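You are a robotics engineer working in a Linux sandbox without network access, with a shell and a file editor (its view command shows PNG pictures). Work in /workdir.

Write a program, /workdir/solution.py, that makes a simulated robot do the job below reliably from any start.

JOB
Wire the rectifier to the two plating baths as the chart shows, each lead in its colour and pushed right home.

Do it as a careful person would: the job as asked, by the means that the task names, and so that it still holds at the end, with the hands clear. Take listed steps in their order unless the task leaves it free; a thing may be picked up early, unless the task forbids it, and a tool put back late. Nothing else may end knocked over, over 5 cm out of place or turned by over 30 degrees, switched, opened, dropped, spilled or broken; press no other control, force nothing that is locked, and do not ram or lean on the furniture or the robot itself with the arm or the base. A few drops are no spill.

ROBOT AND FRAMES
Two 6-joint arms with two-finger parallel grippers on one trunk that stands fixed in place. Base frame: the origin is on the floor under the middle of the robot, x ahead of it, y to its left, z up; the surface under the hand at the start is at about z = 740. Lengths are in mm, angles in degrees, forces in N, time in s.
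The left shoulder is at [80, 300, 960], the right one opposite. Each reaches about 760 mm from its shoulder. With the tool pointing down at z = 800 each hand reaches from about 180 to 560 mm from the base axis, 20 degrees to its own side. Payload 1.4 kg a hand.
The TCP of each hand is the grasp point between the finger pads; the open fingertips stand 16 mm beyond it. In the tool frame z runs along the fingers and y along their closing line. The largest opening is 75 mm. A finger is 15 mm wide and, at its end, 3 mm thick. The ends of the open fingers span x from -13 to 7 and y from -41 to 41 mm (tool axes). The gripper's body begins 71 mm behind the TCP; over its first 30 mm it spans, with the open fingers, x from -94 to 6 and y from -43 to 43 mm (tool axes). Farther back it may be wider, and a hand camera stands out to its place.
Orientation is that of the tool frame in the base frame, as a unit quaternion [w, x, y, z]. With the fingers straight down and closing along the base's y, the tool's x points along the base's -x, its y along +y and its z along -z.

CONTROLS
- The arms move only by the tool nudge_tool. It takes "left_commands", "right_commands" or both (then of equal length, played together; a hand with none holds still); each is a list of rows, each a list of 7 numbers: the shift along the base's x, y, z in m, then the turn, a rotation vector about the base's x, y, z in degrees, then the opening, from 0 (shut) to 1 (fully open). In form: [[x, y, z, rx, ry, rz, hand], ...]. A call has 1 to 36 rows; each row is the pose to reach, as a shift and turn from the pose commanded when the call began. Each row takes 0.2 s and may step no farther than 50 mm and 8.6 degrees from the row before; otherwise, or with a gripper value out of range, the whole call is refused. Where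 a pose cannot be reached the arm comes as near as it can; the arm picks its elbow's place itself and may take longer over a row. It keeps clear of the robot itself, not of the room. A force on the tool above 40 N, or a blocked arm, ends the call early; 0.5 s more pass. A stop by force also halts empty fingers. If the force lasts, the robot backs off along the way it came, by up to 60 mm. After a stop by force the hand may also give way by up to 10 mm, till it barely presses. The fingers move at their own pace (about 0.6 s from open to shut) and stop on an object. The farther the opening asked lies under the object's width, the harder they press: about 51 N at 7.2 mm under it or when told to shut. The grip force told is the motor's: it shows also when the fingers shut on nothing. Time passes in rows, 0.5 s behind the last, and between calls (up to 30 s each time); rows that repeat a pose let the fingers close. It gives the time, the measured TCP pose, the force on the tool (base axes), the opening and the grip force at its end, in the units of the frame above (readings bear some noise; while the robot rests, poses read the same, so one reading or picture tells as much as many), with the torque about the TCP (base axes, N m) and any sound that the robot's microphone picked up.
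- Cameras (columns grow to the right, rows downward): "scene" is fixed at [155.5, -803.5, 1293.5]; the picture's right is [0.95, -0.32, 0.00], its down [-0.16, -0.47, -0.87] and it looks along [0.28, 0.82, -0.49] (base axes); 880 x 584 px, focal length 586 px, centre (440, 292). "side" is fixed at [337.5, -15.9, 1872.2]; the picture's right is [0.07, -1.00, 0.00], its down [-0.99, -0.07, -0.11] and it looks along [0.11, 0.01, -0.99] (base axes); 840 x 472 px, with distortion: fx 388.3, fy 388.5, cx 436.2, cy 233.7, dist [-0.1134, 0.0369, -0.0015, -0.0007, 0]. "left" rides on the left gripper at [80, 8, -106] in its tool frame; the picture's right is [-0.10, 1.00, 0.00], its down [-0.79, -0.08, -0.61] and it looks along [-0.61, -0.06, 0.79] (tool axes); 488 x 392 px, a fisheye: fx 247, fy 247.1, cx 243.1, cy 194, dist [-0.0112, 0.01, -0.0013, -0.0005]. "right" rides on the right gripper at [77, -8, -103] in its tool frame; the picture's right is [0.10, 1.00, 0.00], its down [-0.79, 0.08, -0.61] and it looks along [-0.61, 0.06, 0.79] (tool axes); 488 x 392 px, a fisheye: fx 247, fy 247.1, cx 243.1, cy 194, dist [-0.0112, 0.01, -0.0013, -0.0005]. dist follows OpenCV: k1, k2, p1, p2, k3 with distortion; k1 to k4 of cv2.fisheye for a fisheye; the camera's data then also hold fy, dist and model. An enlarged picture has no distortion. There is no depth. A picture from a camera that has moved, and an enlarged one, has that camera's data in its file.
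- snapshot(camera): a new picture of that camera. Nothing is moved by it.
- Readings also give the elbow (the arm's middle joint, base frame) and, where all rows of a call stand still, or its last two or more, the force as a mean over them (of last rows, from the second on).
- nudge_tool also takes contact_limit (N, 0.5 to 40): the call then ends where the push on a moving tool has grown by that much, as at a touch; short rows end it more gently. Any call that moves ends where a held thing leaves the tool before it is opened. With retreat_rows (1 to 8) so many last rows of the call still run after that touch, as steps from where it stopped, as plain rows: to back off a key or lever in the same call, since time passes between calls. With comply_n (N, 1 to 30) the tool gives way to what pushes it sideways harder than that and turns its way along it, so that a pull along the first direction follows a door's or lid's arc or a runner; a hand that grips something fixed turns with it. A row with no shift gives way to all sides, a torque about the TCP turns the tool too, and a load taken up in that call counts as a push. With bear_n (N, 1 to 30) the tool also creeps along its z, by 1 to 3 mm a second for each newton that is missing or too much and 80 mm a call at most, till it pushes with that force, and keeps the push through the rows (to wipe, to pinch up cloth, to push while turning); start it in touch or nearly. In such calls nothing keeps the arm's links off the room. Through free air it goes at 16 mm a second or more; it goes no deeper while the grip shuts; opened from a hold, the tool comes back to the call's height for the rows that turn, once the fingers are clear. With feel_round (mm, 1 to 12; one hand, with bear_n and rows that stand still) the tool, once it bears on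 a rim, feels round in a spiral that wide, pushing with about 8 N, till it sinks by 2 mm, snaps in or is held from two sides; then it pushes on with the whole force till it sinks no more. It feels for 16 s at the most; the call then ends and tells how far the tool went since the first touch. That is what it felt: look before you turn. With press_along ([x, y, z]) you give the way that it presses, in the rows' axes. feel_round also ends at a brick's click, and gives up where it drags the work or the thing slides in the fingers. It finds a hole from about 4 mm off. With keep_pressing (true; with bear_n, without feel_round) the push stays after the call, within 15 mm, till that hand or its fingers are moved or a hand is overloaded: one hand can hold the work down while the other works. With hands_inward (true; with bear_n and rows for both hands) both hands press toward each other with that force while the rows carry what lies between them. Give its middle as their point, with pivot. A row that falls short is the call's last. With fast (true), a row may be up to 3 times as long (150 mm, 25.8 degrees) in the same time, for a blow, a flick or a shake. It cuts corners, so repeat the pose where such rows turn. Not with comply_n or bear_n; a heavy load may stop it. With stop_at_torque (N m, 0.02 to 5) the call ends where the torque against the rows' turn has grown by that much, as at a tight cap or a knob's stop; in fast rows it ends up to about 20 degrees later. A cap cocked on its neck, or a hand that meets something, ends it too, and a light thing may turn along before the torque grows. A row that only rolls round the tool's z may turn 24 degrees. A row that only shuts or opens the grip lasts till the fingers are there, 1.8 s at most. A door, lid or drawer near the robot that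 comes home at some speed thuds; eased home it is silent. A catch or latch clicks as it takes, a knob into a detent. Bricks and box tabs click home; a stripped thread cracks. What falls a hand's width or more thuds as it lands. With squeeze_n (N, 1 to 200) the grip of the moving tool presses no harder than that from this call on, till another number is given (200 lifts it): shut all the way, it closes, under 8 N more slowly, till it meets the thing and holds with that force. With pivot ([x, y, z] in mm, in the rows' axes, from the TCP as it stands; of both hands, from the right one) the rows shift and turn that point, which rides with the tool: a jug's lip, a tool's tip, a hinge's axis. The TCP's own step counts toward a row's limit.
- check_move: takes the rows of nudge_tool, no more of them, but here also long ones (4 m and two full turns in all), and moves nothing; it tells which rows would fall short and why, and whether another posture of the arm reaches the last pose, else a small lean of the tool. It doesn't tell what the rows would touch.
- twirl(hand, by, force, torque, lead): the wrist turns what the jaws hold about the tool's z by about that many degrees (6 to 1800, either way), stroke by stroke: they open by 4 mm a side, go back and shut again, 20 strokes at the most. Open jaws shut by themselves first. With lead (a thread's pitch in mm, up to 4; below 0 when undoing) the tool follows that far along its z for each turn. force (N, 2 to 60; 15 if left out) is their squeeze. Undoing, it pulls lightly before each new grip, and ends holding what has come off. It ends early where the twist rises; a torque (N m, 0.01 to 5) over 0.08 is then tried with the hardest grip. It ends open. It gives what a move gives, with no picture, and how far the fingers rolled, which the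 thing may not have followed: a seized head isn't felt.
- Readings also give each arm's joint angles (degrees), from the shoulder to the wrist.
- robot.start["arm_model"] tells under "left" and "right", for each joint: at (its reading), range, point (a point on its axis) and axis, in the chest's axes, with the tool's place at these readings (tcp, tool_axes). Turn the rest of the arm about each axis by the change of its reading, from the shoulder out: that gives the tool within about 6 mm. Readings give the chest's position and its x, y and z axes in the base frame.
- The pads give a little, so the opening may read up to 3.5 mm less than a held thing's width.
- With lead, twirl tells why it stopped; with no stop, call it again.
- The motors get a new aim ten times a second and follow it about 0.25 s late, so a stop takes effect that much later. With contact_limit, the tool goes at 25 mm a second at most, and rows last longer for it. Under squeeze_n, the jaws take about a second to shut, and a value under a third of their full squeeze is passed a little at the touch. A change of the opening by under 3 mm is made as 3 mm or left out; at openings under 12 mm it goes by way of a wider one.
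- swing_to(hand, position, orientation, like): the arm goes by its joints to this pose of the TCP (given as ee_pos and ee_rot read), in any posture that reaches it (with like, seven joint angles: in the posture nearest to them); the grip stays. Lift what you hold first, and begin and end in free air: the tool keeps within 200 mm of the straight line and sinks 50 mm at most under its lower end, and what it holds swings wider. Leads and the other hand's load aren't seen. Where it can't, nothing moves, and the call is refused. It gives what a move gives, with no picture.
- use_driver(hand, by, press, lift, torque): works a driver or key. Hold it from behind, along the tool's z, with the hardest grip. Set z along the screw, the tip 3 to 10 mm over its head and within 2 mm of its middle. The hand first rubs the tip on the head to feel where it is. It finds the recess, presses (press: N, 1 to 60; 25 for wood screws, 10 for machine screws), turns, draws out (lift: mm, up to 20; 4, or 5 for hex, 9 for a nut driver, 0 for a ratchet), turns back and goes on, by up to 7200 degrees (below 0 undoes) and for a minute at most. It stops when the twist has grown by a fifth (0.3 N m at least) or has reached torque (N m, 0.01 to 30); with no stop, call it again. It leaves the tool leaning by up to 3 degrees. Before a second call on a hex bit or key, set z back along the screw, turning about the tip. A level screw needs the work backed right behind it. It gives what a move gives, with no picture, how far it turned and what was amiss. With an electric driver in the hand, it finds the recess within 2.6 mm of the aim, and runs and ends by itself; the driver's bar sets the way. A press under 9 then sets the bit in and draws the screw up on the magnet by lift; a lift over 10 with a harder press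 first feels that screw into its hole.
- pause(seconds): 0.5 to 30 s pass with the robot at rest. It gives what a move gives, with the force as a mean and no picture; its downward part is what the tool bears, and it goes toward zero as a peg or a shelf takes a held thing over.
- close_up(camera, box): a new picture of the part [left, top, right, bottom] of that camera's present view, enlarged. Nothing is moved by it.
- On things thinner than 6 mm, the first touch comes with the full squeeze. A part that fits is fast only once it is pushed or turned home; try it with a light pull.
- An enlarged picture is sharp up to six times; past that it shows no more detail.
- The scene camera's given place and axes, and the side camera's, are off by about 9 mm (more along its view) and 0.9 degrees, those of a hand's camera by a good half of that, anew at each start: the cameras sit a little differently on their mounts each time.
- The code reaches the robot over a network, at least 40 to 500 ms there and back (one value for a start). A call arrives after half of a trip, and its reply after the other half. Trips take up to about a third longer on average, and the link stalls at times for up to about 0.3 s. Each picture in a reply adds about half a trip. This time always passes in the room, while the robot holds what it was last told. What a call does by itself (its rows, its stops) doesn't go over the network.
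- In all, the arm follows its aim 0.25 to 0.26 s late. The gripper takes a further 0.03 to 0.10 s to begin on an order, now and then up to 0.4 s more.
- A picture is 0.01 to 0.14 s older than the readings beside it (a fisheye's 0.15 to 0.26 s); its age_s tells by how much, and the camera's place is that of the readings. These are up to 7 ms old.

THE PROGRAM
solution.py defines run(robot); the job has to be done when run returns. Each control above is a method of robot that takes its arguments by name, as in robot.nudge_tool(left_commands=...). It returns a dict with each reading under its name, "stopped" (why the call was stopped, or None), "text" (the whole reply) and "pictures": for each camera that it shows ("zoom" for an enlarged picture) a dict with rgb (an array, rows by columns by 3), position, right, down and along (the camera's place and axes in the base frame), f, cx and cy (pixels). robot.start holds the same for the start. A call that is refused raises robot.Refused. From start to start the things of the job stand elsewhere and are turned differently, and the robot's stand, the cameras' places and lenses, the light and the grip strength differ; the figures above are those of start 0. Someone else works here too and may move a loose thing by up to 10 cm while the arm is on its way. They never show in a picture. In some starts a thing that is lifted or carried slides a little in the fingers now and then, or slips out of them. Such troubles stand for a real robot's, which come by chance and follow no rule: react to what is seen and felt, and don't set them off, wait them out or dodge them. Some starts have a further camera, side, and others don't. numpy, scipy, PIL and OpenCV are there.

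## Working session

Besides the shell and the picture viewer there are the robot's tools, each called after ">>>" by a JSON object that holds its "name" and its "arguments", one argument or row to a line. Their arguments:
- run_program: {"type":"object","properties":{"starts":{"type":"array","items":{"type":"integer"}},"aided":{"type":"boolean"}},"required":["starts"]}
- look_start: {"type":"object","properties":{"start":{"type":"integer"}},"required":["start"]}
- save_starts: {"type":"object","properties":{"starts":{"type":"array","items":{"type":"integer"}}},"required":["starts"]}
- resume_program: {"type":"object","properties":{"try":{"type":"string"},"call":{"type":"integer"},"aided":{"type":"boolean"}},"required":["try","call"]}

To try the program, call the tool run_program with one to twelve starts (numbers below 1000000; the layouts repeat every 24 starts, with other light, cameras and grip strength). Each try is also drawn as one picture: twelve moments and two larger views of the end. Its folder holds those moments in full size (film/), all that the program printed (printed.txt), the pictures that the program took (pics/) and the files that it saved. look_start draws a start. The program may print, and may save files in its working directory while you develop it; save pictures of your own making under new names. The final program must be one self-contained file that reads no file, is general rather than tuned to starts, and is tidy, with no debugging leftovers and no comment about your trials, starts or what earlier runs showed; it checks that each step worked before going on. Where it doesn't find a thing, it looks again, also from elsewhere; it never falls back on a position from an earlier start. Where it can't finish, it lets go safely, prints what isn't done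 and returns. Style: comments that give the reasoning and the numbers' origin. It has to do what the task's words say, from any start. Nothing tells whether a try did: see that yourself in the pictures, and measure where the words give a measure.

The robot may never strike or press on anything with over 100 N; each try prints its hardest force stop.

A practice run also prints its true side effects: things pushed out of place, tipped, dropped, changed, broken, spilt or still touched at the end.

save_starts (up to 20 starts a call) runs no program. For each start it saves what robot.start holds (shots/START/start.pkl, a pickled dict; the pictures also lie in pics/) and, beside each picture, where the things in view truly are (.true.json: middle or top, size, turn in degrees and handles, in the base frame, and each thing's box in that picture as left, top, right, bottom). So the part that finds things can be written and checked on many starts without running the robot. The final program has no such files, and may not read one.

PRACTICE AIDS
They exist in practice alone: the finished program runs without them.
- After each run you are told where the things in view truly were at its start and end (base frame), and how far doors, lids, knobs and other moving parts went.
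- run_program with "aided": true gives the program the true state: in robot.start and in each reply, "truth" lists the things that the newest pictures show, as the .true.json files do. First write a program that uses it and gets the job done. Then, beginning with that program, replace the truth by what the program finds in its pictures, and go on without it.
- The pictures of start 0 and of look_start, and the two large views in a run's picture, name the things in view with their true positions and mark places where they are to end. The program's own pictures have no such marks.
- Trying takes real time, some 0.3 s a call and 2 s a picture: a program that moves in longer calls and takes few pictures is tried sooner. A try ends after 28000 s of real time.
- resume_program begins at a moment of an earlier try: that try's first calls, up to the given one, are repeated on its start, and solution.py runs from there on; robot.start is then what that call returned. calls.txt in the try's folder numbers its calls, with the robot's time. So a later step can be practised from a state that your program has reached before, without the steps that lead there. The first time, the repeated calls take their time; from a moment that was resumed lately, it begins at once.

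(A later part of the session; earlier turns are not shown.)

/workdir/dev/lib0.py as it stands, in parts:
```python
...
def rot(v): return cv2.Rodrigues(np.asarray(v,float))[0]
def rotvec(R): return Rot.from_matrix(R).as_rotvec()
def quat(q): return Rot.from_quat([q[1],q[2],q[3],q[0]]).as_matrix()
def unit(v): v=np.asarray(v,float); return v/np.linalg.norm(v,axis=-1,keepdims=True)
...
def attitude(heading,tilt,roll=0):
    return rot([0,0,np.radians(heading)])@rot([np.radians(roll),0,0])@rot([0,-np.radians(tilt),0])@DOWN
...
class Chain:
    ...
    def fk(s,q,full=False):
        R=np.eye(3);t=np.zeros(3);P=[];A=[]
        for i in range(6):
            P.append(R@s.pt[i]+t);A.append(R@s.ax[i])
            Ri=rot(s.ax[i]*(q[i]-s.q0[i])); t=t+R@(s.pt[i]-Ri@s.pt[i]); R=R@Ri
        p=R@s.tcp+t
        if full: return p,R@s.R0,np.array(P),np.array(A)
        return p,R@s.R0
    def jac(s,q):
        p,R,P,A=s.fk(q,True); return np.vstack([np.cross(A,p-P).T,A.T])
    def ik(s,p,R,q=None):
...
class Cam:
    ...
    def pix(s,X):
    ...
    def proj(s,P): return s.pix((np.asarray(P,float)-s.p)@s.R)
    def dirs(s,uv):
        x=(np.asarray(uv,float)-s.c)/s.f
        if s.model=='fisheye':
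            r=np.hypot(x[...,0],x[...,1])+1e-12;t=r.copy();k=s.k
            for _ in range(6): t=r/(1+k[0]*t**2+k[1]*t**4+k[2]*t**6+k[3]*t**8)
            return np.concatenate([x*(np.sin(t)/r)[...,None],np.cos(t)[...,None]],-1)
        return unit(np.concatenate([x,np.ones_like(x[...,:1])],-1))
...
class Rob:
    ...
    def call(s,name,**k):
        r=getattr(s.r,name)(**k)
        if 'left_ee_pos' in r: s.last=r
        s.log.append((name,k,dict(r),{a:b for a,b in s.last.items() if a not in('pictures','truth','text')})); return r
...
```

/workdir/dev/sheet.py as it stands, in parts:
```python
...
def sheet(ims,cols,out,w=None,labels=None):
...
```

View /workdir/v/a.png

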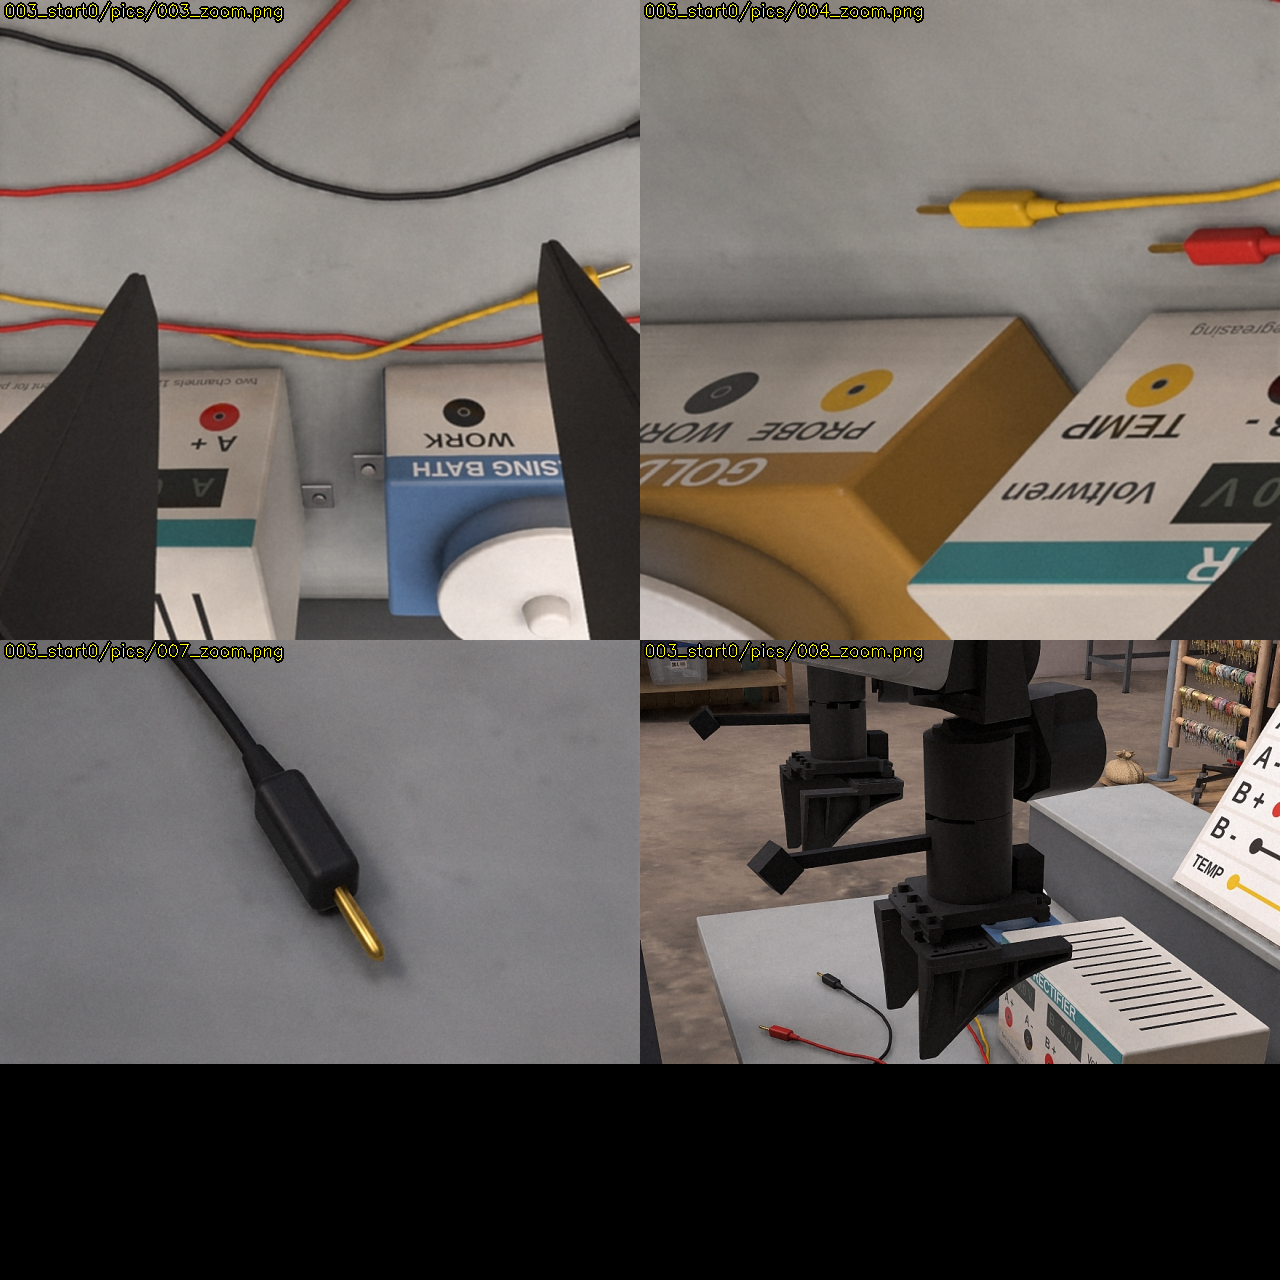

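```bash
cd /workdir && ls runs/004_start0/pics | wc -l; df -h /workdir | tail -1; python3 - <<'E'
import sys;sys.path.insert(0,'/workdir/dev')
from lib0 import *; from sheet import sheet
log=pickle.load(open('runs/004_start0/log.pkl','rb'))
S=[(Cam(list(r['pictures'].values())[0]),r) for n,k,r,l in log if n=='snapshot']
P=np.array([t['centre'] for t in log[0][2]['truth'] if 'plug' in t['name']])
ims=[]
for i in(1,3,4,9,17,42):
    c=S[i][0];im=c.rgb[...,::-1].copy()
    for u in c.proj(P): cv2.circle(im,tuple(int(x) for x in u),3,(0,255,0),1)
    ims.append(im)
sheet(ims,3,'v/a.png')
E
```

```text
108
/dev/vda        252G  1.8G   80G   3% /
```

View /workdir/v/a.png

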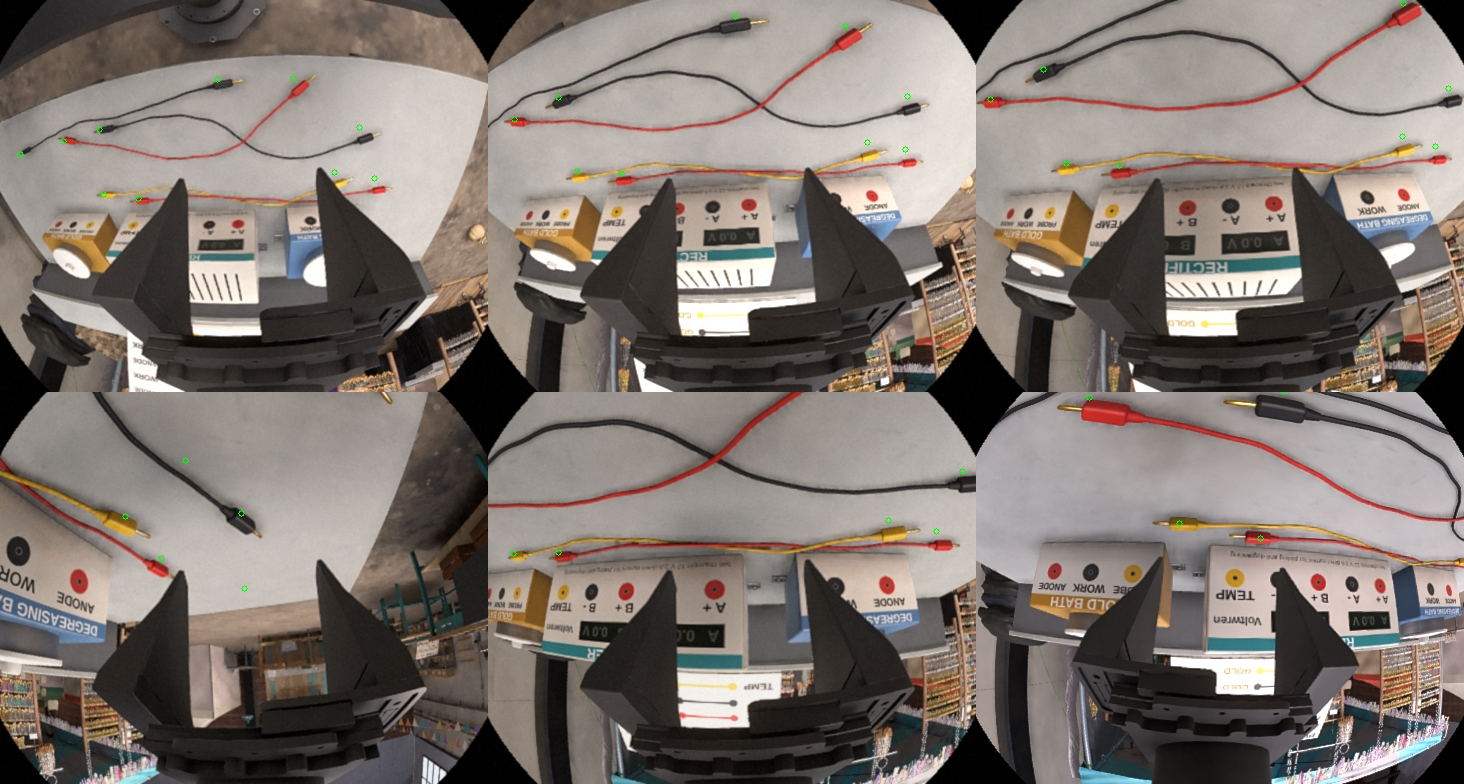

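```bash
cd /workdir && cat > dev/ba0.py <<'E'
import sys;sys.path.insert(0,'/workdir/dev')
from lib0 import *; from sheet import sheet
from scipy.optimize import least_squares
from scipy import ndimage as ndi
np.set_printoptions(precision=2,suppress=True,linewidth=200)
def disc(n): return cv2.getStructuringElement(cv2.MORPH_ELLIPSE,(n,n))
def blobs(c,up=3):
    im=cv2.resize(c.rgb,None,fx=up,fy=up,interpolation=cv2.INTER_CUBIC).astype(np.float32)
    B=c.rgb[...,2]; bg=cv2.morphologyEx(cv2.GaussianBlur(B,(0,0),1),cv2.MORPH_CLOSE,np.ones((41,41),np.uint8))
    bg=cv2.resize(bg,None,fx=up,fy=up).astype(np.float32)
    m=(im[...,2]<0.6*bg).astype(np.uint8)
    out=[]
    for cnt in cv2.findContours(cv2.morphologyEx(m,cv2.MORPH_OPEN,disc(3*up)),cv2.RETR_LIST,cv2.CHAIN_APPROX_NONE)[0]:
        if len(cnt)<40 or len(cnt)>500 or cv2.contourArea(cnt,True)>0: continue
        (x,y),(a,b),an=cv2.fitEllipse(cnt)
        d=(cnt[:,0]-[x,y])@rot([0,0,np.radians(an)])[:2,:2]; e=np.hypot(d[:,0]/a*2,d[:,1]/b*2)-1
        if e.std()>0.04 or a/b<0.35: continue
        pts=((cnt[:,0]-[x,y])*0.65+[x,y]).round().astype(int); col=np.median(im[pts[:,1],pts[:,0]],0)
        k='black' if col[0]<col[2]*1.5+8 else 'red' if col[1]<0.5*col[0] else 'yellow'
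        out.append((k,(np.array([x,y])+.5)/up-.5,b/up))
    return out
def load(run):
    log=pickle.load(open(run+'/log.pkl','rb'))
    S=[]
    for n,k,r,l in log:
        if n=='snapshot':
            h=k['camera'];c=Cam(r['pictures'][h]);c.h=h;c.q=np.radians(l[h+'_joint angles'])[K];c.tp=np.array(l[h+'_ee_pos']);c.tR=quat(l[h+'_ee_rot']);c.l=l;S.append(c)
    return log,S
def sift_tracks(S):
    sift=cv2.SIFT_create(contrastThreshold=0.02)
    for h in('left','right'):
        st=np.array([c.rgb.max(-1) for c in S if c.h==h]).max(0)
        m=cv2.erode((st>110).astype(np.uint8),disc(15))
        for c in S:
            if c.h==h:
                kp,c.des=sift.detectAndCompute(cv2.cvtColor(c.rgb,cv2.COLOR_RGB2GRAY),m); c.kp=np.array([k.pt for k in kp])-0.25
    par={}
    def find(a):
        while par.setdefault(a,a)!=a: a=par[a]
        return a
    bf=cv2.BFMatcher()
    for i,a in enumerate(S):
        for j,b in enumerate(S[:i]):
            M=[m for m,n in bf.knnMatch(a.des,b.des,k=2) if m.distance<0.6*n.distance]
            if len(M)<15: continue
            da=a.dirs(a.kp[[m.queryIdx for m in M]]);db=b.dirs(b.kp[[m.trainIdx for m in M]])
            E,inl=cv2.findEssentialMat(da[:,:2]/da[:,2:],db[:,:2]/db[:,2:],np.eye(3),cv2.RANSAC,0.99,1.0/247)
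            if inl is None or inl.sum()<12: continue
            for m,o in zip(M,inl[:,0]):
                if o: par[find((i,m.queryIdx))]=find((j,m.trainIdx))
    T={}
    for a in list(par): T.setdefault(find(a),[]).append(a)
    return [[(i,S[i].kp[k]) for i,k in t] for t in T.values() if len(t)>=4 and len(set(i for i,_ in t))==len(t)]
def tri(O,D):
    A=sum(np.eye(3)-np.outer(d,d) for d in D);b=sum((np.eye(3)-np.outer(d,d))@o for o,d in zip(O,D))
    return np.linalg.solve(A+1e-9*np.eye(3),b)
def skew(v): return np.array([[0,-v[2],v[1]],[v[2],0,-v[0]],[-v[1],v[0],0]])
def ba(S,T,X,prior,iters=12,sc=0.5):
    n=len(S)
    for it in range(iters):
        H=np.zeros((6*n,6*n));g=np.zeros(6*n);back=[];res=[]
        for i,c in enumerate(S):
            w=np.r_[[1/60.]*3,[1/0.3]*3]**2; H[6*i:6*i+6,6*i:6*i+6]+=np.diag(w); g[6*i:6*i+6]-=w*np.r_[c.P-c.p,rotvec(c.Q@c.R.T)]
        for j,t in enumerate(T):
            V=np.eye(3)*1e-8;gv=np.zeros(3);W=[];idx=[];rr=[]
            if j in prior: V+=np.diag(prior[j][1]);gv-=prior[j][1]*(X[j]-prior[j][0])
            for i,d in t:
                c=S[i];v=X[j]-c.P;L=np.linalg.norm(v);u=v/L;m=c.Q@d;r=(u-m)*247/0.3
                Jx=(np.eye(3)-np.outer(u,u))/L*247/0.3;Jc=np.hstack([-Jx,skew(m)*247/0.3])
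                e=np.linalg.norm(r)*0.3;rr.append(e);w=1/(1+(e/max(sc,8*0.5**it))**2)
                V+=w*Jx.T@Jx;gv-=w*Jx.T@r;H[6*i:6*i+6,6*i:6*i+6]+=w*Jc.T@Jc;g[6*i:6*i+6]-=w*Jc.T@r;W.append(w*Jc.T@Jx);idx+=range(6*i,6*i+6)
            V+=np.eye(3)/(0.2*L)**2
            W=np.vstack(W);Vi=np.linalg.inv(V);H[np.ix_(idx,idx)]-=W@Vi@W.T;g[idx]-=W@Vi@gv;back.append((Vi,gv,W,idx));res.append(rr)
        d=np.linalg.solve(H,g)
        for i,c in enumerate(S): c.P=c.P+d[6*i:6*i+3];c.Q=rot(d[6*i+3:6*i+6])@c.Q
        for j,(Vi,gv,W,idx) in enumerate(back): X[j]=X[j]+Vi@(gv-W.T@d[idx])
    print('BA median px',np.median(np.concatenate(res)),len(T)); return res
def plugblob(c,P,col):
    u=c.pix((P-c.P)@c.Q);L=np.linalg.norm(P-c.P);s=247/L
    if not(20<u[0]<468 and 15<u[1]<380): return
    up=4;hw=int(40*s+14)
    im=cv2.resize(cv2.getRectSubPix(c.rgb,(2*hw+1,2*hw+1),tuple(map(float,u))),None,fx=up,fy=up,interpolation=cv2.INTER_CUBIC).astype(float)
    m=(im[...,2]<0.55*np.percentile(im[...,2],70)).astype(np.uint8)
    m=cv2.morphologyEx(m,cv2.MORPH_OPEN,disc(int(9.5*s*up)|1))
    n,lab,st,ce=cv2.connectedComponentsWithStats(m);o=[]
    for k in range(1,n):
        cl=np.median(im[lab==k],0);kk='black' if cl[0]<cl[2]*1.5+8 else 'red' if cl[1]<0.5*cl[0] else 'yellow'
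        if kk==col and 150<st[k,4]/(s*up)**2<700 and st[k,0]>0 and st[k,1]>0 and st[k,0]+st[k,2]<m.shape[0] and st[k,1]+st[k,3]<m.shape[0]: o.append(u+(ce[k]+.5)/up-.5-hw)
    if len(o)==1: return o[0]
if __name__=='__main__':
    run=sys.argv[1];log,S=load(run)
    for c in S: c.P=c.p.copy();c.Q=c.R.copy()
    T=[[(i,S[i].dirs(u)) for i,u in t] for t in sift_tracks(S)]
    X=[]
    for t in T:
        x=tri([S[i].P for i,_ in t],[S[i].Q@d for i,d in t]);i,d=t[0];L=(x-S[i].P)@(S[i].Q@d)
        X.append(x if 150<L<3000 else S[i].P+S[i].Q@d*1500)
    res=ba(S,T,X,{},16)
    keep=[j for j,r in enumerate(res) if np.median(r)<0.5 and max(r)<2];T=[T[j] for j in keep];X=[X[j] for j in keep];n0=len(T)
    for rep in range(2):
        T=T[:n0];X=X[:n0];prior={}
        for t in log[0][2]['truth']:
            if 'plug' in t['name']:
                P=np.array(t['centre']);tr=[(i,c.dirs(u)) for i,c in enumerate(S) for u in [plugblob(c,P,t['name'].split()[0])] if u is not None]
                if len(tr)>2: prior[len(T)]=(P,np.array([4,4,16.]));T.append(tr);X.append(P.copy())
        res=ba(S,T,X,prior,10)
    for j in prior: print(prior[j][0],X[j]-prior[j][0],len(T[j]),np.median(res[j]).round(2))
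    pickle.dump((log[0],S,T,X),open(run+'/ba.pkl','wb'))
E
for s in 0 7; do python3 dev/ba0.py runs/004_start$s > v/ba$s.txt 2>&1 & done; wait; python3 dev/ba0.py runs/004_start20 > v/ba20.txt; cat v/ba0.txt; head -3 v/ba7.txt v/ba20.txt
python3 - <<'E'
import sys;sys.path.insert(0,'/workdir/dev')
from ba0 import *
st,S,T,X=pickle.load(open('runs/004_start0/ba.pkl','rb'))
for c in S:
    E=c.Q@c.R.T
    print(c.h[0],c.tp.round(),'dTCP',(c.P+E@(c.tp-c.p)-c.tp).round(1),'rot world',np.degrees(rotvec(E)).round(1),'tool',np.degrees(c.tR.T@rotvec(E)).round(1))
E
```

```text
BA median px 0.19459871285429886 796
BA median px 0.17075840393567646 647
BA median px 0.17396732659071162 647
[503. 406. 746.] [0.28 0.63 0.16] 25 0.15
[505. -95. 746.] [ 1.34  2.8  -0.  ] 38 0.29
[388. 352. 746.] [ 0.16 -0.    0.  ] 23 0.17
[ 337. -119.  746.] [-1.86  1.84 -0.13] 26 0.31
[483. 312. 746.] [ 1.44 -0.63 -0.09] 30 0.34
[ 484. -179.  746.] [ 1.08  1.6  -0.14] 35 0.22
[289. 115. 746.] [-1.9  -3.98 -0.12] 18 0.45
[ 342. -387.  746.] [-1.37 -1.65  0.09] 17 0.19
[299. 231. 746.] [ 0.64 -0.83  0.05] 15 0.28
[ 342. -223.  746.] [0.21 0.21 0.18] 24 0.24
==> v/ba7.txt <==
BA median px 0.2137365033166163 676
BA median px 0.18692665540048195 547
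BA median px 0.18810260899289918 547

==> v/ba20.txt <==
BA median px 0.207545256968854 688
BA median px 0.1786215339822893 528
BA median px 0.18272576880335334 528
l [ 311.  330. 1021.] dTCP [-1.3 -1.6  0.7] rot world [-3.3  0.2  1.1] tool [ 3.3  0.2 -1.1]
l [ 297.  154. 1024.] dTCP [-4.2 -0.3  0.6] rot world [-2.   1.7  1.3] tool [ 2.   1.7 -1.4]
l [332.  98. 934.] dTCP [-3.7  1.7 -1.1] rot world [-1.6  2.   1.4] tool [ 1.6  2.  -1.4]
l [330. 100. 922.] dTCP [-3.4  2.8 -4.5] rot world [-1.5  2.3  0.5] tool [ 1.2  2.3 -0.9]
l [377.  53. 884.] dTCP [-1.9  3.8 -5.6] rot world [-1.3  2.3  0.4] tool [ 1.1  2.3 -0.8]
l [384. 197. 876.] dTCP [-2.9  1.2 -3.8] rot world [-2.3  1.7  0.1] tool [ 2.1  1.7 -0.8]
l [379. 351. 882.] dTCP [-1.8 -1.1 -2.3] rot world [-3.3  0.4  0.2] tool [ 2.8 -1.  -1.3]
l [379. 303. 857.] dTCP [-3.4 -0.3 -2.4] rot world [-3.1  0.7  0.4] tool [ 2.3 -1.4 -1.7]
l [380.  96. 864.] dTCP [ 0.6  6.4 -6.8] rot world [-1.5  1.9  0.7] tool [-0.4  2.4 -0.6]
l [378. 298. 827.] dTCP [ 0.7  6.8 -6. ] rot world [-2.6  0.7  0.9] tool [-0.7  2.7 -0.6]
l [302. 402. 830.] dTCP [ 1.1  5.2 -5.6] rot world [-3.2 -0.5  0.5] tool [ 0.1  3.2 -0.7]
l [377. 302. 832.] dTCP [-1.2  1.4 -3.6] rot world [-2.8  0.8 -0.4] tool [ 2.6  0.9 -1.2]
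l [384. 101. 832.] dTCP [-6.3  5.1 -3.1] rot world [-1.3  2.5 -0.2] tool [ 2.4 -0.4 -1.5]
l [300. -52. 831.] dTCP [-6.7  5.3 -7.9] rot world [ 0.2  2.5 -0.1] tool [ 2.1  0.2 -1.4]
l [377.  -0. 825.] dTCP [-4.6  2.5 -8.1] rot world [-0.6  2.5 -0.9] tool [ 2.3  1.3 -0.5]
l [404.   1. 835.] dTCP [ 1.4  5.  -9. ] rot world [-0.8  2.3 -0.3] tool [ 0.8  2.3 -0.2]
l [399.  -1. 821.] dTCP [-1.3  1.3 -6.3] rot world [-0.7  2.1 -1.1] tool [ 0.7  2.4 -0.2]
l [403. 145. 835.] dTCP [-1.4  1.8 -6.1] rot world [-1.8  1.9 -0.8] tool [ 1.9  2.  -0.4]
l [397. 154. 833.] dTCP [ 0.5  8.  -9.3] rot world [-1.6  2.1  0.1] tool [ 1.8  2.  -0.3]
l [400. 299. 827.] dTCP [-0.7  1.2 -4.4] rot world [-2.8  0.9 -0.6] tool [ 2.7  0.9 -1.1]
l [399. 151. 832.] dTCP [-0.7  3.4 -6.1] rot world [-1.8  1.9 -0.6] tool [ 1.8  1.9 -0.6]
l [400. 151. 892.] dTCP [-1.   3.  -5.9] rot world [-1.8  2.  -0.5] tool [ 1.8  2.  -0.6]
l [404. 147. 843.] dTCP [-0.3  3.9 -6.1] rot world [-1.7  1.9 -0.6] tool [ 1.7  1.9 -0.5]
l [375. 200. 868.] dTCP [-3.4  1.  -3.8] rot world [-2.3  1.7  0.1] tool [ 2.2  1.7 -0.8]
l [ 312.  330. 1026.] dTCP [-1.6 -0.8  0.7] rot world [-3.2  0.3  1.1] tool [ 3.2  0.2 -1.1]
r [ 309. -330. 1018.] dTCP [-12.1  -9.   20.3] rot world [-0.  -1.5  0.7] tool [ 0.  -1.5 -0.7]
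r [ 300. -149. 1024.] dTCP [-13.9  -3.4  21.4] rot world [ 0.7 -0.9  0.6] tool [-0.7 -0.9 -0.6]
r [ 332. -101.  935.] dTCP [-13.7  -3.   19.6] rot world [ 0.8 -0.8  0.5] tool [-0.8 -0.8 -0.5]
r [330. -99. 922.] dTCP [-19.   -2.1  16.4] rot world [ 0.7 -0.5  0.5] tool [-0.8 -0.5 -0.3]
r [376. -53. 882.] dTCP [-18.7  -1.9  15.3] rot world [ 0.6 -0.4  0.5] tool [-0.8 -0.4 -0.2]
r [ 386. -198.  877.] dTCP [-17.3  -4.5  16. ] rot world [ 0.3 -0.9  0.6] tool [-0.5 -0.9 -0.5]
r [ 378. -349.  882.] dTCP [-13.4 -15.9  16.3] rot world [-0.6 -1.6  0.6] tool [ 1.  -1.2 -1. ]
r [ 381. -302.  860.] dTCP [-12.1 -20.5  14.8] rot world [-0.6 -1.6  0.2] tool [ 1.2 -0.9 -0.9]
r [ 378. -100.  862.] dTCP [-18.2   8.4  11. ] rot world [ 1.2 -0.3  0.3] tool [-1.2  0.5  0.3]
r [ 383. -296.  832.] dTCP [-5.7 12.4  9.7] rot world [ 1.5 -0.8  0.2] tool [-1.   1.3  0.4]
r [ 299. -404.  826.] dTCP [-5.  12.3 12.8] rot world [ 1.5 -1.5  0.4] tool [-1.4  1.5  0.5]
r [ 376. -301.  830.] dTCP [-19.2  -9.4  13. ] rot world [-0.3 -1.2  0.3] tool [ 0.  -1.2 -0.4]
r [ 383. -101.  832.] dTCP [ -5.6 -20.1  12.3] rot world [ 0.1 -2.   0.3] tool [ 1.3 -0.8 -1.3]
r [301.  53. 830.] dTCP [ -1.8 -16.6  10.7] rot world [ 0.6 -1.7  0.4] tool [ 1.2 -0.6 -1.3]
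r [376.  -2. 824.] dTCP [-15.8 -12.9  11.6] rot world [ 0.2 -1.1  0.8] tool [ 0.1 -0.9 -1.1]
r [405.   2. 837.] dTCP [-21.3  -1.5  10.5] rot world [ 0.5 -0.2  0.4] tool [-0.7 -0.2 -0.1]
r [398.   0. 822.] dTCP [-22.8  -3.2  10.9] rot world [ 0.2 -0.6  1. ] tool [-0.8 -0.2 -0.9]
r [ 400. -146.  831.] dTCP [-21.1  -2.9  11.8] rot world [ 0.4 -0.7  0.8] tool [-0.8 -0.6 -0.4]
r [ 400. -155.  834.] dTCP [-20.   -1.8  10.1] rot world [ 0.7 -0.3  0.1] tool [-0.5 -0.3  0.4]
r [ 399. -299.  828.] dTCP [-19.1  -7.6  13.1] rot world [-0.3 -1.1  0.7] tool [-0.2 -1.1 -0.7]
r [ 400. -150.  833.] dTCP [-20.3  -4.7  11.9] rot world [ 0.4 -0.7  0.5] tool [-0.6 -0.7 -0.2]
r [ 399. -151.  892.] dTCP [-20.3  -3.9  13.3] rot world [ 0.4 -0.6  0.6] tool [-0.6 -0.6 -0.3]
r [ 404. -149.  841.] dTCP [-20.7  -3.3  12. ] rot world [ 0.3 -0.7  0.7] tool [-0.7 -0.7 -0.4]
r [ 376. -201.  870.] dTCP [-17.3  -4.1  16.2] rot world [ 0.3 -0.9  0.7] tool [-0.5 -0.9 -0.5]
r [ 311. -329. 1025.] dTCP [-12.6  -8.6  20.3] rot world [-0.1 -1.5  0.8] tool [ 0.  -1.5 -0.8]
```

```bash
cd /workdir && cat > dev/fit0.py <<'E'
import sys;sys.path.insert(0,'/workdir/dev')
from ba0 import *
def gtorque(ch,q):
    p,R,P,A=ch.fk(q,True)
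    W=p-R@np.array([44,0,166.7])
    ms=[(1,(P[1]+P[2])/2,1.2),(2,(P[2]+P[3])/2,0.9),(3,(P[3]+W)/2,0.45),(4,W,0.35),(5,W+R@[0,0,70],0.6)]
    return np.array([sum(m*9.81e-3*A[j]@np.cross(c-P[j],[0,0,-1]) for i,c,m in ms if i>=j) for j in range(6)])
groups={'off':(6,np.radians(2)),'mp':(3,5),'mr':(3,np.radians(.5)),'sag':(6,np.radians(.5)),'gain':(6,0.02),'base':(3,10),'baser':(3,np.radians(1)),'link':(9,3),'lash':(6,np.radians(.5))}
for s in(0,7,20):
  st,S,T,X=pickle.load(open(f'runs/004_start{s}/ba.pkl','rb'))
  for h in('left','right'):
    ch=Chain(st[2],h);C=[c for c in S if c.h==h];qp=ch.q0
    for c in C: c.g=gtorque(ch,c.q);c.fk=ch.fk(c.q);c.dir=np.tanh((c.q-qp)/0.01);qp=c.q
    def model(x,c):
        p,R,P,A=ch.fk(c.q+x['off']+x['sag']*c.g+x['gain']*(c.q-np.radians([0,27,93,60,90,0]))+x['lash']*c.dir,True)
        p0,R0=c.fk
        u=unit(P[2]-P[1]);v=unit(P[3]-P[2]);w=np.cross(A[3],A[4]);L=x['link']
        p=p+L[0]*u+L[1]*v+L[2]*w+L[3]*A[1]+L[4]*A[4]
        cp=p+R@(R0.T@(c.p-p0)+x['mp']);cR=R@rot(x['mr'])@R0.T@c.R
        B=rot(x['baser']);return B@(cp-P[0])+P[0]+x['base'],B@cR
    print(s,h,'fk-read',np.std([c.fk[0]-c.tp for c in C],0),'mount',np.mean([c.tR.T@(c.p-c.tp) for c in C],0),np.std([c.tR.T@(c.p-c.tp) for c in C],0))
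    for use in(['off','mp','mr'],['off','mp','mr','sag'],['off','mp','mr','sag','lash'],['off','mp','mr','sag','gain'],['off','mp','mr','sag','base','baser','link'],list(groups)):
        def un(v):
            x={k:np.zeros(n) for k,(n,_) in groups.items()};i=0
            for k in use: n,sg=groups[k];x[k]=v[i:i+n]*sg;i+=n
            return x
        def f(v):
            x=un(v);r=[]
            for c in C: p,R=model(x,c);r+=[(p-c.P)/0.5,np.degrees(rotvec(R@c.Q.T))/0.08]
            return np.r_[np.concatenate(r),v]
        o=least_squares(f,np.zeros(sum(groups[k][0] for k in use)),max_nfev=6);r=o.fun[:6*len(C)].reshape(-1,6)
        print('  ',use[3:],(r.std(0)*([.5]*3+[.08]*3)))
        if use[-1]=='lash' and len(use)==5:
            x=un(o.x);print('      ',*[f"{k} {(x[k] if k in('mp','base','link','gain') else np.degrees(x[k]))}" for k in use])
E
python3 dev/fit0.py
```

```text
0 left fk-read [0.21 0.27 0.24] mount [  79.8     7.01 -106.4 ] [0.42 0.44 0.32]
   [] [2.17 1.48 1.41 0.35 0.26 0.18]
   ['sag'] [1.85 1.57 1.28 0.29 0.16 0.18]
   ['sag', 'lash'] [1.83 1.65 1.33 0.27 0.14 0.16]
       off [-1.53 -1.14 -1.31  1.02 -2.36 -0.56] mp [ 0.47 -1.48  4.35] mr [ 0.75 -0.17 -0.19] sag [ 0.    0.19  0.27  0.73  1.48 -0.  ] lash [-0.05 -0.02 -0.06 -0.06  0.14 -0.01]
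   ['sag', 'gain'] [1.8  1.4  0.99 0.28 0.16 0.2 ]
   ['sag', 'base', 'baser', 'link'] [0.34 0.73 0.43 0.05 0.07 0.14]
   ['sag', 'gain', 'base', 'baser', 'link', 'lash'] [0.25 0.48 0.41 0.04 0.07 0.06]
0 right fk-read [0.2  0.26 0.24] mount [  77.83   -7.12 -103.18] [0.26 0.29 0.23]
   [] [1.94 3.48 1.92 0.22 0.15 0.15]
   ['sag'] [1.86 3.55 1.32 0.18 0.14 0.14]
   ['sag', 'lash'] [1.75 3.39 1.32 0.19 0.15 0.19]
       off [-0.16 -3.01  1.49 -1.27 -0.32 -1.14] mp [ 11.13  -2.   -17.59] mr [0.26 0.56 0.36] sag [ 0.    0.21 -0.06  0.32  0.9   0.  ] lash [ 0.05 -0.04 -0.03 -0.04  0.01  0.12]
   ['sag', 'gain'] [1.65 2.53 1.2  0.18 0.12 0.31]
   ['sag', 'base', 'baser', 'link'] [0.55 0.63 0.65 0.08 0.08 0.13]
   ['sag', 'gain', 'base', 'baser', 'link', 'lash'] [0.46 0.44 0.65 0.07 0.07 0.05]
7 left fk-read [0.22 0.23 0.23] mount [  79.91    8.33 -106.49] [0.38 0.33 0.26]
   [] [1.58 2.85 1.39 0.1  0.13 0.15]
   ['sag'] [1.52 2.89 1.19 0.09 0.1  0.14]
   ['sag', 'lash'] [1.47 2.81 1.18 0.09 0.12 0.15]
       off [-0.03 -1.61  0.38 -0.26  0.63  0.68] mp [ 1.08  1.25 -8.  ] mr [ 0.49 -0.06 -0.08] sag [-0.    0.11 -0.    0.34  0.51  0.  ] lash [ 0.   -0.04 -0.02 -0.04 -0.08  0.07]
   ['sag', 'gain'] [1.45 2.12 0.82 0.09 0.08 0.26]
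   ['sag', 'base', 'baser', 'link'] [0.67 0.71 0.46 0.06 0.06 0.14]
   ['sag', 'gain', 'base', 'baser', 'link', 'lash'] [0.62 0.56 0.43 0.06 0.05 0.05]
7 right fk-read [0.24 0.22 0.27] mount [  76.24   -7.54 -101.77] [0.24 0.33 0.19]
   [] [1.64 2.2  1.21 0.29 0.19 0.19]
   ['sag'] [1.5  2.27 1.   0.24 0.11 0.18]
   ['sag', 'lash'] [1.46 2.29 1.03 0.24 0.1  0.18]
       off [-1.27 -1.55 -0.43  0.21 -2.43 -1.33] mp [  8.76  -5.37 -20.64] mr [-0.59  0.27 -0.01] sag [-0.    0.17  0.13  0.57  0.85 -0.  ] lash [-0.02 -0.01 -0.05 -0.06  0.04  0.02]
   ['sag', 'gain'] [1.44 1.74 0.71 0.23 0.1  0.24]
   ['sag', 'base', 'baser', 'link'] [0.45 0.69 0.38 0.06 0.04 0.14]
   ['sag', 'gain', 'base', 'baser', 'link', 'lash'] [0.29 0.41 0.35 0.05 0.04 0.06]
20 left fk-read [0.23 0.18 0.28] mount [  78.99    7.14 -106.03] [0.42 0.37 0.34]
   [] [2.39 1.62 1.43 0.48 0.29 0.22]
   ['sag'] [1.97 1.68 1.28 0.41 0.19 0.21]
   ['sag', 'lash'] [1.95 1.76 1.36 0.37 0.16 0.18]
       off [-1.24 -0.94 -1.92  1.02 -0.85  0.02] mp [ 6.61 -2.86 -9.2 ] mr [ 0.69 -0.87  0.12] sag [0.   0.18 0.38 0.95 2.16 0.  ] lash [-0.06  0.   -0.07 -0.06  0.23 -0.02]
   ['sag', 'gain'] [1.87 1.58 1.14 0.4  0.19 0.23]
   ['sag', 'base', 'baser', 'link'] [0.55 0.7  0.6  0.06 0.07 0.16]
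   ['sag', 'gain', 'base', 'baser', 'link', 'lash'] [0.46 0.32 0.57 0.05 0.07 0.06]
20 right fk-read [0.25 0.25 0.21] mount [  80.22   -7.78 -106.08] [0.25 0.37 0.23]
   [] [2.83 5.76 3.14 0.51 0.48 0.19]
   ['sag'] [1.95 5.73 3.18 0.54 0.38 0.18]
   ['sag', 'lash'] [1.88 4.98 3.21 0.53 0.37 0.2 ]
       off [-2.53  5.49 -8.09  6.99 -1.02 -1.92] mp [-3.46 -3.43 -5.87] mr [-0.35 -0.21  0.19] sag [ 0.   -0.13  0.74  1.41  1.44  0.01] lash [-0.38 -0.04 -0.2  -0.23 -0.08 -0.21]
   ['sag', 'gain'] [1.81 4.21 3.03 0.52 0.37 0.42]
   ['sag', 'base', 'baser', 'link'] [0.53 0.86 0.61 0.1  0.15 0.19]
   ['sag', 'gain', 'base', 'baser', 'link', 'lash'] [0.43 0.66 0.59 0.09 0.15 0.1 ]
```

```bash
cd /workdir && sed -i "s/for use in(.*/for use in(['off','mp','mr','sag','base','baser'],['off','mp','mr','sag','base','baser','lash'],['off','mp','mr','sag','base','baser','lash','gain'],list(groups)):/; s/if use\[-1\]=='lash' and len(use)==5:/if len(use)==9:/; /fk-read/d" dev/fit0.py && python3 dev/fit0.py
```

```text
   ['sag', 'base', 'baser'] [0.74 0.86 1.04 0.06 0.09 0.14]
   ['sag', 'base', 'baser', 'lash'] [0.68 0.73 1.   0.06 0.09 0.07]
   ['sag', 'base', 'baser', 'lash', 'gain'] [0.34 0.52 0.51 0.05 0.08 0.06]
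   ['sag', 'gain', 'base', 'baser', 'link', 'lash'] [0.25 0.48 0.41 0.04 0.07 0.06]
       off [-0.55  0.97 -0.36  0.29 -2.89  0.59] mp [ 1.23 -2.42  8.19] mr [0.29 0.07 0.01] sag [ 0.   -0.    0.22  0.3  -0.1   0.  ] gain [ 0.    0.01  0.01  0.   -0.01 -0.  ] base [-0.54  8.68  5.32] baser [ 0.14 -1.14  0.14] link [ 3.78  3.93  1.13  0.12 -0.11  0.   -0.   -0.    0.  ] lash [-0.15 -0.03 -0.03 -0.03 -0.04 -0.02]
   ['sag', 'base', 'baser'] [0.76 0.68 0.96 0.08 0.09 0.13]
   ['sag', 'base', 'baser', 'lash'] [0.69 0.55 0.95 0.07 0.08 0.05]
   ['sag', 'base', 'baser', 'lash', 'gain'] [0.46 0.47 0.68 0.07 0.07 0.05]
   ['sag', 'gain', 'base', 'baser', 'link', 'lash'] [0.46 0.44 0.65 0.07 0.07 0.05]
       off [-0.04 -0.15 -0.25 -1.9  -0.61 -0.59] mp [ 10.7   -1.24 -13.14] mr [ 0.45  0.62 -0.01] sag [ 0.    0.15 -0.    0.17 -0.01  0.  ] gain [ 0.   -0.01  0.   -0.   -0.01  0.  ] base [-10.68  -7.32   6.59] baser [ 0.03 -0.65 -0.01] link [ 3.4   2.45 -0.36  0.32  1.06  0.    0.   -0.   -0.  ] lash [-0.14 -0.04 -0.02 -0.02 -0.06 -0.02]
   ['sag', 'base', 'baser'] [0.97 0.92 1.05 0.07 0.07 0.14]
   ['sag', 'base', 'baser', 'lash'] [0.91 0.88 1.01 0.07 0.07 0.06]
   ['sag', 'base', 'baser', 'lash', 'gain'] [0.68 0.6  0.45 0.07 0.05 0.05]
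   ['sag', 'gain', 'base', 'baser', 'link', 'lash'] [0.62 0.56 0.43 0.06 0.05 0.05]
       off [ 0.2   0.41 -1.46 -0.81  0.58  0.91] mp [ 1.7   0.15 -2.27] mr [ 0.26 -0.1  -0.08] sag [-0.    0.02  0.23  0.38 -0.13  0.  ] gain [ 0.    0.01  0.01  0.   -0.01  0.  ] base [-7.9   6.26  4.89] baser [-0.07 -0.09 -0.05] link [ 3.7   2.69 -1.8  -0.26  0.52 -0.    0.   -0.    0.  ] lash [-0.13 -0.01 -0.   -0.01 -0.04 -0.06]
   ['sag', 'base', 'baser'] [0.73 0.77 0.98 0.08 0.08 0.14]
   ['sag', 'base', 'baser', 'lash'] [0.6  0.62 0.99 0.06 0.08 0.07]
   ['sag', 'base', 'baser', 'lash', 'gain'] [0.41 0.5  0.62 0.06 0.06 0.07]
   ['sag', 'gain', 'base', 'baser', 'link', 'lash'] [0.29 0.41 0.35 0.05 0.04 0.06]
       off [-0.73  0.76  0.18 -0.59 -2.95 -0.85] mp [  9.11  -4.11 -16.56] mr [-0.34  0.41  0.02] sag [-0.   -0.05  0.14  0.42 -0.04  0.  ] gain [ 0.    0.01  0.    0.   -0.   -0.  ] base [-5.06 -7.43  6.79] baser [-0.2  -0.93 -0.18] link [ 3.33  5.34 -1.49  0.53 -1.15  0.    0.    0.    0.  ] lash [-0.15 -0.01 -0.01 -0.01 -0.06 -0.05]
   ['sag', 'base', 'baser'] [0.78 0.81 1.06 0.06 0.08 0.16]
   ['sag', 'base', 'baser', 'lash'] [0.66 0.62 1.04 0.07 0.09 0.08]
   ['sag', 'base', 'baser', 'lash', 'gain'] [0.53 0.36 0.71 0.06 0.07 0.06]
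   ['sag', 'gain', 'base', 'baser', 'link', 'lash'] [0.46 0.32 0.57 0.05 0.07 0.06]
       off [-0.35  2.12 -0.31  0.09 -1.49  0.94] mp [ 8.11 -4.46 -4.1 ] mr [ 0.25 -0.53  0.06] sag [ 0.   -0.1   0.26  0.56 -0.11  0.  ] gain [ 0.    0.02  0.01  0.   -0.01 -0.  ] base [0.1  9.03 7.43] baser [ 0.1  -1.57  0.09] link [ 2.65  4.21  0.37 -0.4   1.08  0.   -0.   -0.    0.  ] lash [-0.16 -0.01 -0.01 -0.01 -0.02 -0.01]
   ['sag', 'base', 'baser'] [0.88 0.91 1.17 0.14 0.17 0.19]
   ['sag', 'base', 'baser', 'lash'] [0.82 0.8  1.18 0.14 0.17 0.12]
   ['sag', 'base', 'baser', 'lash', 'gain'] [0.73 0.82 0.93 0.13 0.15 0.11]
   ['sag', 'gain', 'base', 'baser', 'link', 'lash'] [0.43 0.66 0.59 0.09 0.15 0.1 ]
       off [-0.1   1.17  0.13  5.81 -1.6   0.51] mp [ 2.71 -2.32 -2.32] mr [0.62 0.12 0.08] sag [ 0.   -0.25  0.38  0.06 -0.2   0.  ] gain [-0.    0.03 -0.   -0.01 -0.   -0.  ] base [25.02 -7.44  6.64] baser [-0.36 -0.12 -0.02] link [ 2.41  7.44 -2.71 -2.86 -1.19 -0.   -0.   -0.   -0.  ] lash [-0.14 -0.05 -0.05 -0.05 -0.05 -0.02]
```

```bash
cd /workdir && cat > dev/fit1.py <<'E'
import sys;sys.path.insert(0,'/workdir/dev')
from ba0 import *
exec(open('/workdir/dev/fit0.py').read().split('groups=')[0])
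groups={'off':(6,np.radians(2)),'mp':(3,10),'mr':(3,np.radians(.5)),'sag':(6,np.radians(.5)),'gain':(6,0.02),'base':(3,10),'baser':(3,np.radians(1)),'link':(5,3),'lash':(6,np.radians(.5))}
for s in map(int,sys.argv[1:]):
  st,S,T,X=pickle.load(open(f'runs/004_start{s}/ba.pkl','rb'))
  chs={h:Chain(st[2],h) for h in('left','right')}
  for h,ch in chs.items():
    qp=ch.q0
    for c in S:
      if c.h==h: c.g=gtorque(ch,c.q);c.fk=ch.fk(c.q);c.dir=np.tanh((c.q-qp)/0.01);qp=c.q
  def model(x,c):
        p,R,P,A=chs[c.h].fk(c.q+x['off']+x['sag']*c.g+x['gain']*(c.q-np.radians([0,27,93,60,90,0]))+x['lash']*c.dir,True)
        p0,R0=c.fk
        u=unit(P[2]-P[1]);v=unit(P[3]-P[2]);w=np.cross(A[3],A[4]);L=x['link']
        p=p+L[0]*u+L[1]*v+L[2]*w+L[3]*A[1]+L[4]*A[4]
        cp=p+R@(R0.T@(c.p-p0)+x['mp']);cR=R@rot(x['mr'])@R0.T@c.R
        B=rot(x['baser']);return B@(cp-P[0])+P[0]+x['base'],B@cR
  b=['off','mp','mr','sag','lash']
  for use in(b,b+['base','baser'],list(groups)):
        N=sum(groups[k][0] for k in use)
        def un(v):
            x={k:np.zeros(n) for k,(n,_) in groups.items()};i=0
            for k in use: n,sg=groups[k];x[k]=v[i:i+n]*sg;i+=n
            return x
        def f(v):
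            xs={'left':un(v[:N]),'right':un(v[N:2*N])};r=[];g=v[2*N:];G=rot(g[4:7]*0.005);o=np.array([400,0,746])
            for c in S: p,R=model(xs[c.h],c);r+=[(G@(p-o)*(1+g[0]*0.03)+o+g[1:4]*3-c.P)/0.5,np.degrees(cv2.Rodrigues(G@R@c.Q.T)[0][:,0])/0.08]
            return np.r_[np.concatenate(r),v]
        o=least_squares(f,np.zeros(2*N+7),max_nfev=4,method='lm') if 0 else None
        v=np.zeros(2*N+7)
        for it in range(2):
            r0=f(v);J=np.array([(f(v+e*1e-3)-r0)/1e-3 for e in np.eye(len(v))]).T;v-=np.linalg.lstsq(J,r0,rcond=None)[0]
        r=f(v)[:6*len(S)].reshape(-1,6)
        print(s,use[5:],(r.std(0)*([.5]*3+[.08]*3)),'scale%',(v[2*N]*3).round(2),v[2*N+1:2*N+4]*3,np.degrees(v[2*N+4:]*.005))
        if len(use)<=7:
          for x in(un(v[:N]),un(v[N:2*N])): print('      ',*[f"{k} {(x[k] if k in('mp','base','link','gain') else np.degrees(x[k])).round(1)}" for k in use if k!='lash'])
E
python3 dev/fit1.py 0 > v/f0 & python3 dev/fit1.py 7 20; wait; cat v/f0
```

```text
7 [] [0.59 0.55 0.48 0.11 0.07 0.08] scale% 2.26 [2.79 0.53 4.74] [-0.16 -0.56  0.21]
       off [ 0.5 -0.3  0.4 -1.2  0.5  0.9] mp [-1.6 -0.4 -5.2] mr [ 0.3 -0.  -0.1] sag [0.  0.  0.1 0.4 0.5 0. ]
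       off [-1.  -0.3  0.4 -0.9 -2.8 -0.8] mp [  6.8  -4.  -16.8] mr [-0.3  0.3 -0. ] sag [-0.   0.1  0.1  0.5  0.8  0. ]
7 ['base', 'baser'] [0.53 0.53 0.46 0.06 0.05 0.06] scale% 1.93 [ 0.01 -0.09  0.37] [-0.01 -0.06  0.  ]
       off [ 0.2 -0.3 -0.  -1.2  0.5  0.9] mp [-0.6 -0.3 -4.2] mr [ 0.3 -0.1 -0.1] sag [-0.   0.   0.1  0.4  1.   0. ] base [-1.4  0.8  3.3] baser [-0. -0. -0.]
       off [-0.6  0.4  0.5 -0.6 -3.  -0.7] mp [  6.6  -3.9 -17.8] mr [-0.3  0.4 -0. ] sag [-0.   0.   0.   0.4  0.3  0. ] base [ 1.5 -1.9  0.9] baser [-0.2 -0.9 -0.2]
7 ['base', 'baser', 'link', 'lash'] [0.48 0.49 0.39 0.05 0.04 0.05] scale% 1.66 [-0.1  -0.1   0.34] [-0.02 -0.06 -0.  ]
20 [] [0.84 0.88 0.74 0.19 0.16 0.11] scale% 2.88 [24.41 15.    3.27] [ 0.02 -0.75  2.49]
       off [ 2.1 -1.1  0.6 -0.1 -1.2  0.7] mp [ 4.1 -4.5 -6.3] mr [ 0.3 -0.8  0. ] sag [ 0.   0.1  0.3  0.8  1.8 -0. ]
       off [-2.8 -0.3  1.8  5.4 -1.5  0.3] mp [-0.5 -2.2 -1.6] mr [0.6 0.1 0. ] sag [-0.   0.   0.   0.8  0.1  0. ]
20 ['base', 'baser'] [0.57 0.57 0.62 0.1  0.12 0.1 ] scale% 1.95 [2.87 0.11 0.07] [ 0.   -0.04  0.1 ]
       off [-0.1  0.9  0.8 -0.  -1.5  0.9] mp [ 5.6 -5.  -5.4] mr [ 0.2 -0.6 -0. ] sag [ 0.   0.   0.1  0.6  0.8 -0. ] base [3.9 4.3 2.7] baser [ 0.1 -1.5  0. ]
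       off [-0.3 -0.5  1.1  6.1 -1.5  0.4] mp [-0.  -2.  -2.9] mr [ 0.6 -0.   0. ] sag [-0.   0.  -0.   0.8  0.9  0. ] base [28.6 -3.  -1.9] baser [-0.3  0.  -0.1]
20 ['base', 'baser', 'link', 'lash'] [0.43 0.52 0.58 0.08 0.11 0.08] scale% 1.58 [2.68 0.19 0.53] [-0.02 -0.03  0.09]
0 [] [0.57 0.55 0.69 0.08 0.08 0.06] scale% 2.52 [ 4.78 -4.6   5.87] [ 0.1  -0.86 -0.89]
       off [-1.7 -0.5  0.8 -0.1 -2.8  0.4] mp [-1.2 -2.5  7.8] mr [ 0.4 -0.1 -0. ] sag [ 0.   0.1  0.2  0.6  1.2 -0. ]
       off [ 0.9 -0.7  0.9 -2.3 -0.6 -0.6] mp [  7.2  -1.3 -14.6] mr [ 0.4  0.6 -0. ] sag [-0.   0.1  0.1  0.4  0.6 -0. ]
0 ['base', 'baser'] [0.4  0.49 0.6  0.06 0.07 0.06] scale% 1.73 [-0.02  0.08  0.44] [ 0.   -0.11 -0.03]
       off [-0.6  0.4  0.7  0.2 -2.9  0.5] mp [-0.6 -2.7  7.2] mr [ 0.3  0.  -0. ] sag [0.  0.1 0.  0.5 0.8 0. ] base [4.7 3.4 1.5] baser [ 0.2 -1.   0.1]
       off [ 0.  -0.   0.5 -2.2 -0.7 -0.6] mp [  8.6  -1.1 -13.9] mr [ 0.5  0.6 -0. ] sag [-0.   0.1  0.   0.3  0.8 -0. ] base [-4.9 -2.6  3.5] baser [-0.  -0.6  0. ]
0 ['base', 'baser', 'link', 'lash'] [0.37 0.45 0.55 0.05 0.07 0.05] scale% 1.63 [0.04 0.07 0.42] [ 0.01 -0.1  -0.03]
```

```bash
cd /workdir && cat >> dev/lib0.py <<'E'
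def refine(ch,l,h):
    q0=np.radians(l[h+'_joint angles'])[K];p,R=ch.fk(q0);J=ch.jac(q0)
    e=np.r_[np.array(l[h+'_ee_pos'])-p,rotvec(quat(l[h+'_ee_rot'])@R.T)];w=np.r_[[1/0.06]*3,[1/6e-4]*3]
    return q0+np.linalg.lstsq(np.vstack([J*w[:,None],np.eye(6)/5e-4]),np.r_[e*w,np.zeros(6)],rcond=None)[0]
def toquat(R): q=Rot.from_matrix(R).as_quat(); return [float(q[3]),float(q[0]),float(q[1]),float(q[2])]
E
cat > solution.py <<'E'
import sys; sys.path.insert(0,'/workdir/dev')
from lib0 import *
def run(robot):
    R=Rob(robot);out=[]
    for h,p in(('left',[450,150,830]),('right',[440,-300,810])):
        ch=R.ch[h];A=attitude(0,35)
        r=R.call('swing_to',hand=h,position=p,orientation=toquat(A)); print(r['t'],r[h+'_ee_pos'],r['stopped'])
        qc=ch.ik(np.array(p,float),A)[0];q0=qc.copy()
        def go(qs,tag):
            nonlocal qc
            p0,R0=ch.fk(qc);rows=[]
            for q in qs:
                p1,R1=ch.fk(q);rows.append([float(x) for x in(*(p1-p0)/1000,*np.degrees(rotvec(R1@R0.T)),1)])
            r=R.call('nudge_tool',**{h+'_commands':rows});qc=qs[-1]
            out.append((h,tag,qc.copy(),refine(ch,r,h),np.r_[r[h+'_wrist_force'],r[h+'_wrist_torque']]))
        go([q0],'init')
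        for a in list(np.arange(0,2.01,0.125))+list(np.arange(2,-2.01,-0.125))+list(np.arange(-2,1.51,0.125)):
            go([q0+np.radians(a)*np.array([1,1,-1,1,1,1])],'ramp')
        for i in range(4):
            R.call('pause',seconds=2);go([qc],'wait')
        for a in(-2,2,-2,2,-3,3,-1,1): go([q0+np.radians(a)*np.array([1,1,-1,1,1,1])]*2,'jump')
    pickle.dump((robot.start,out),open('fr.pkl','wb'))
E
```

```text
(no output)
```

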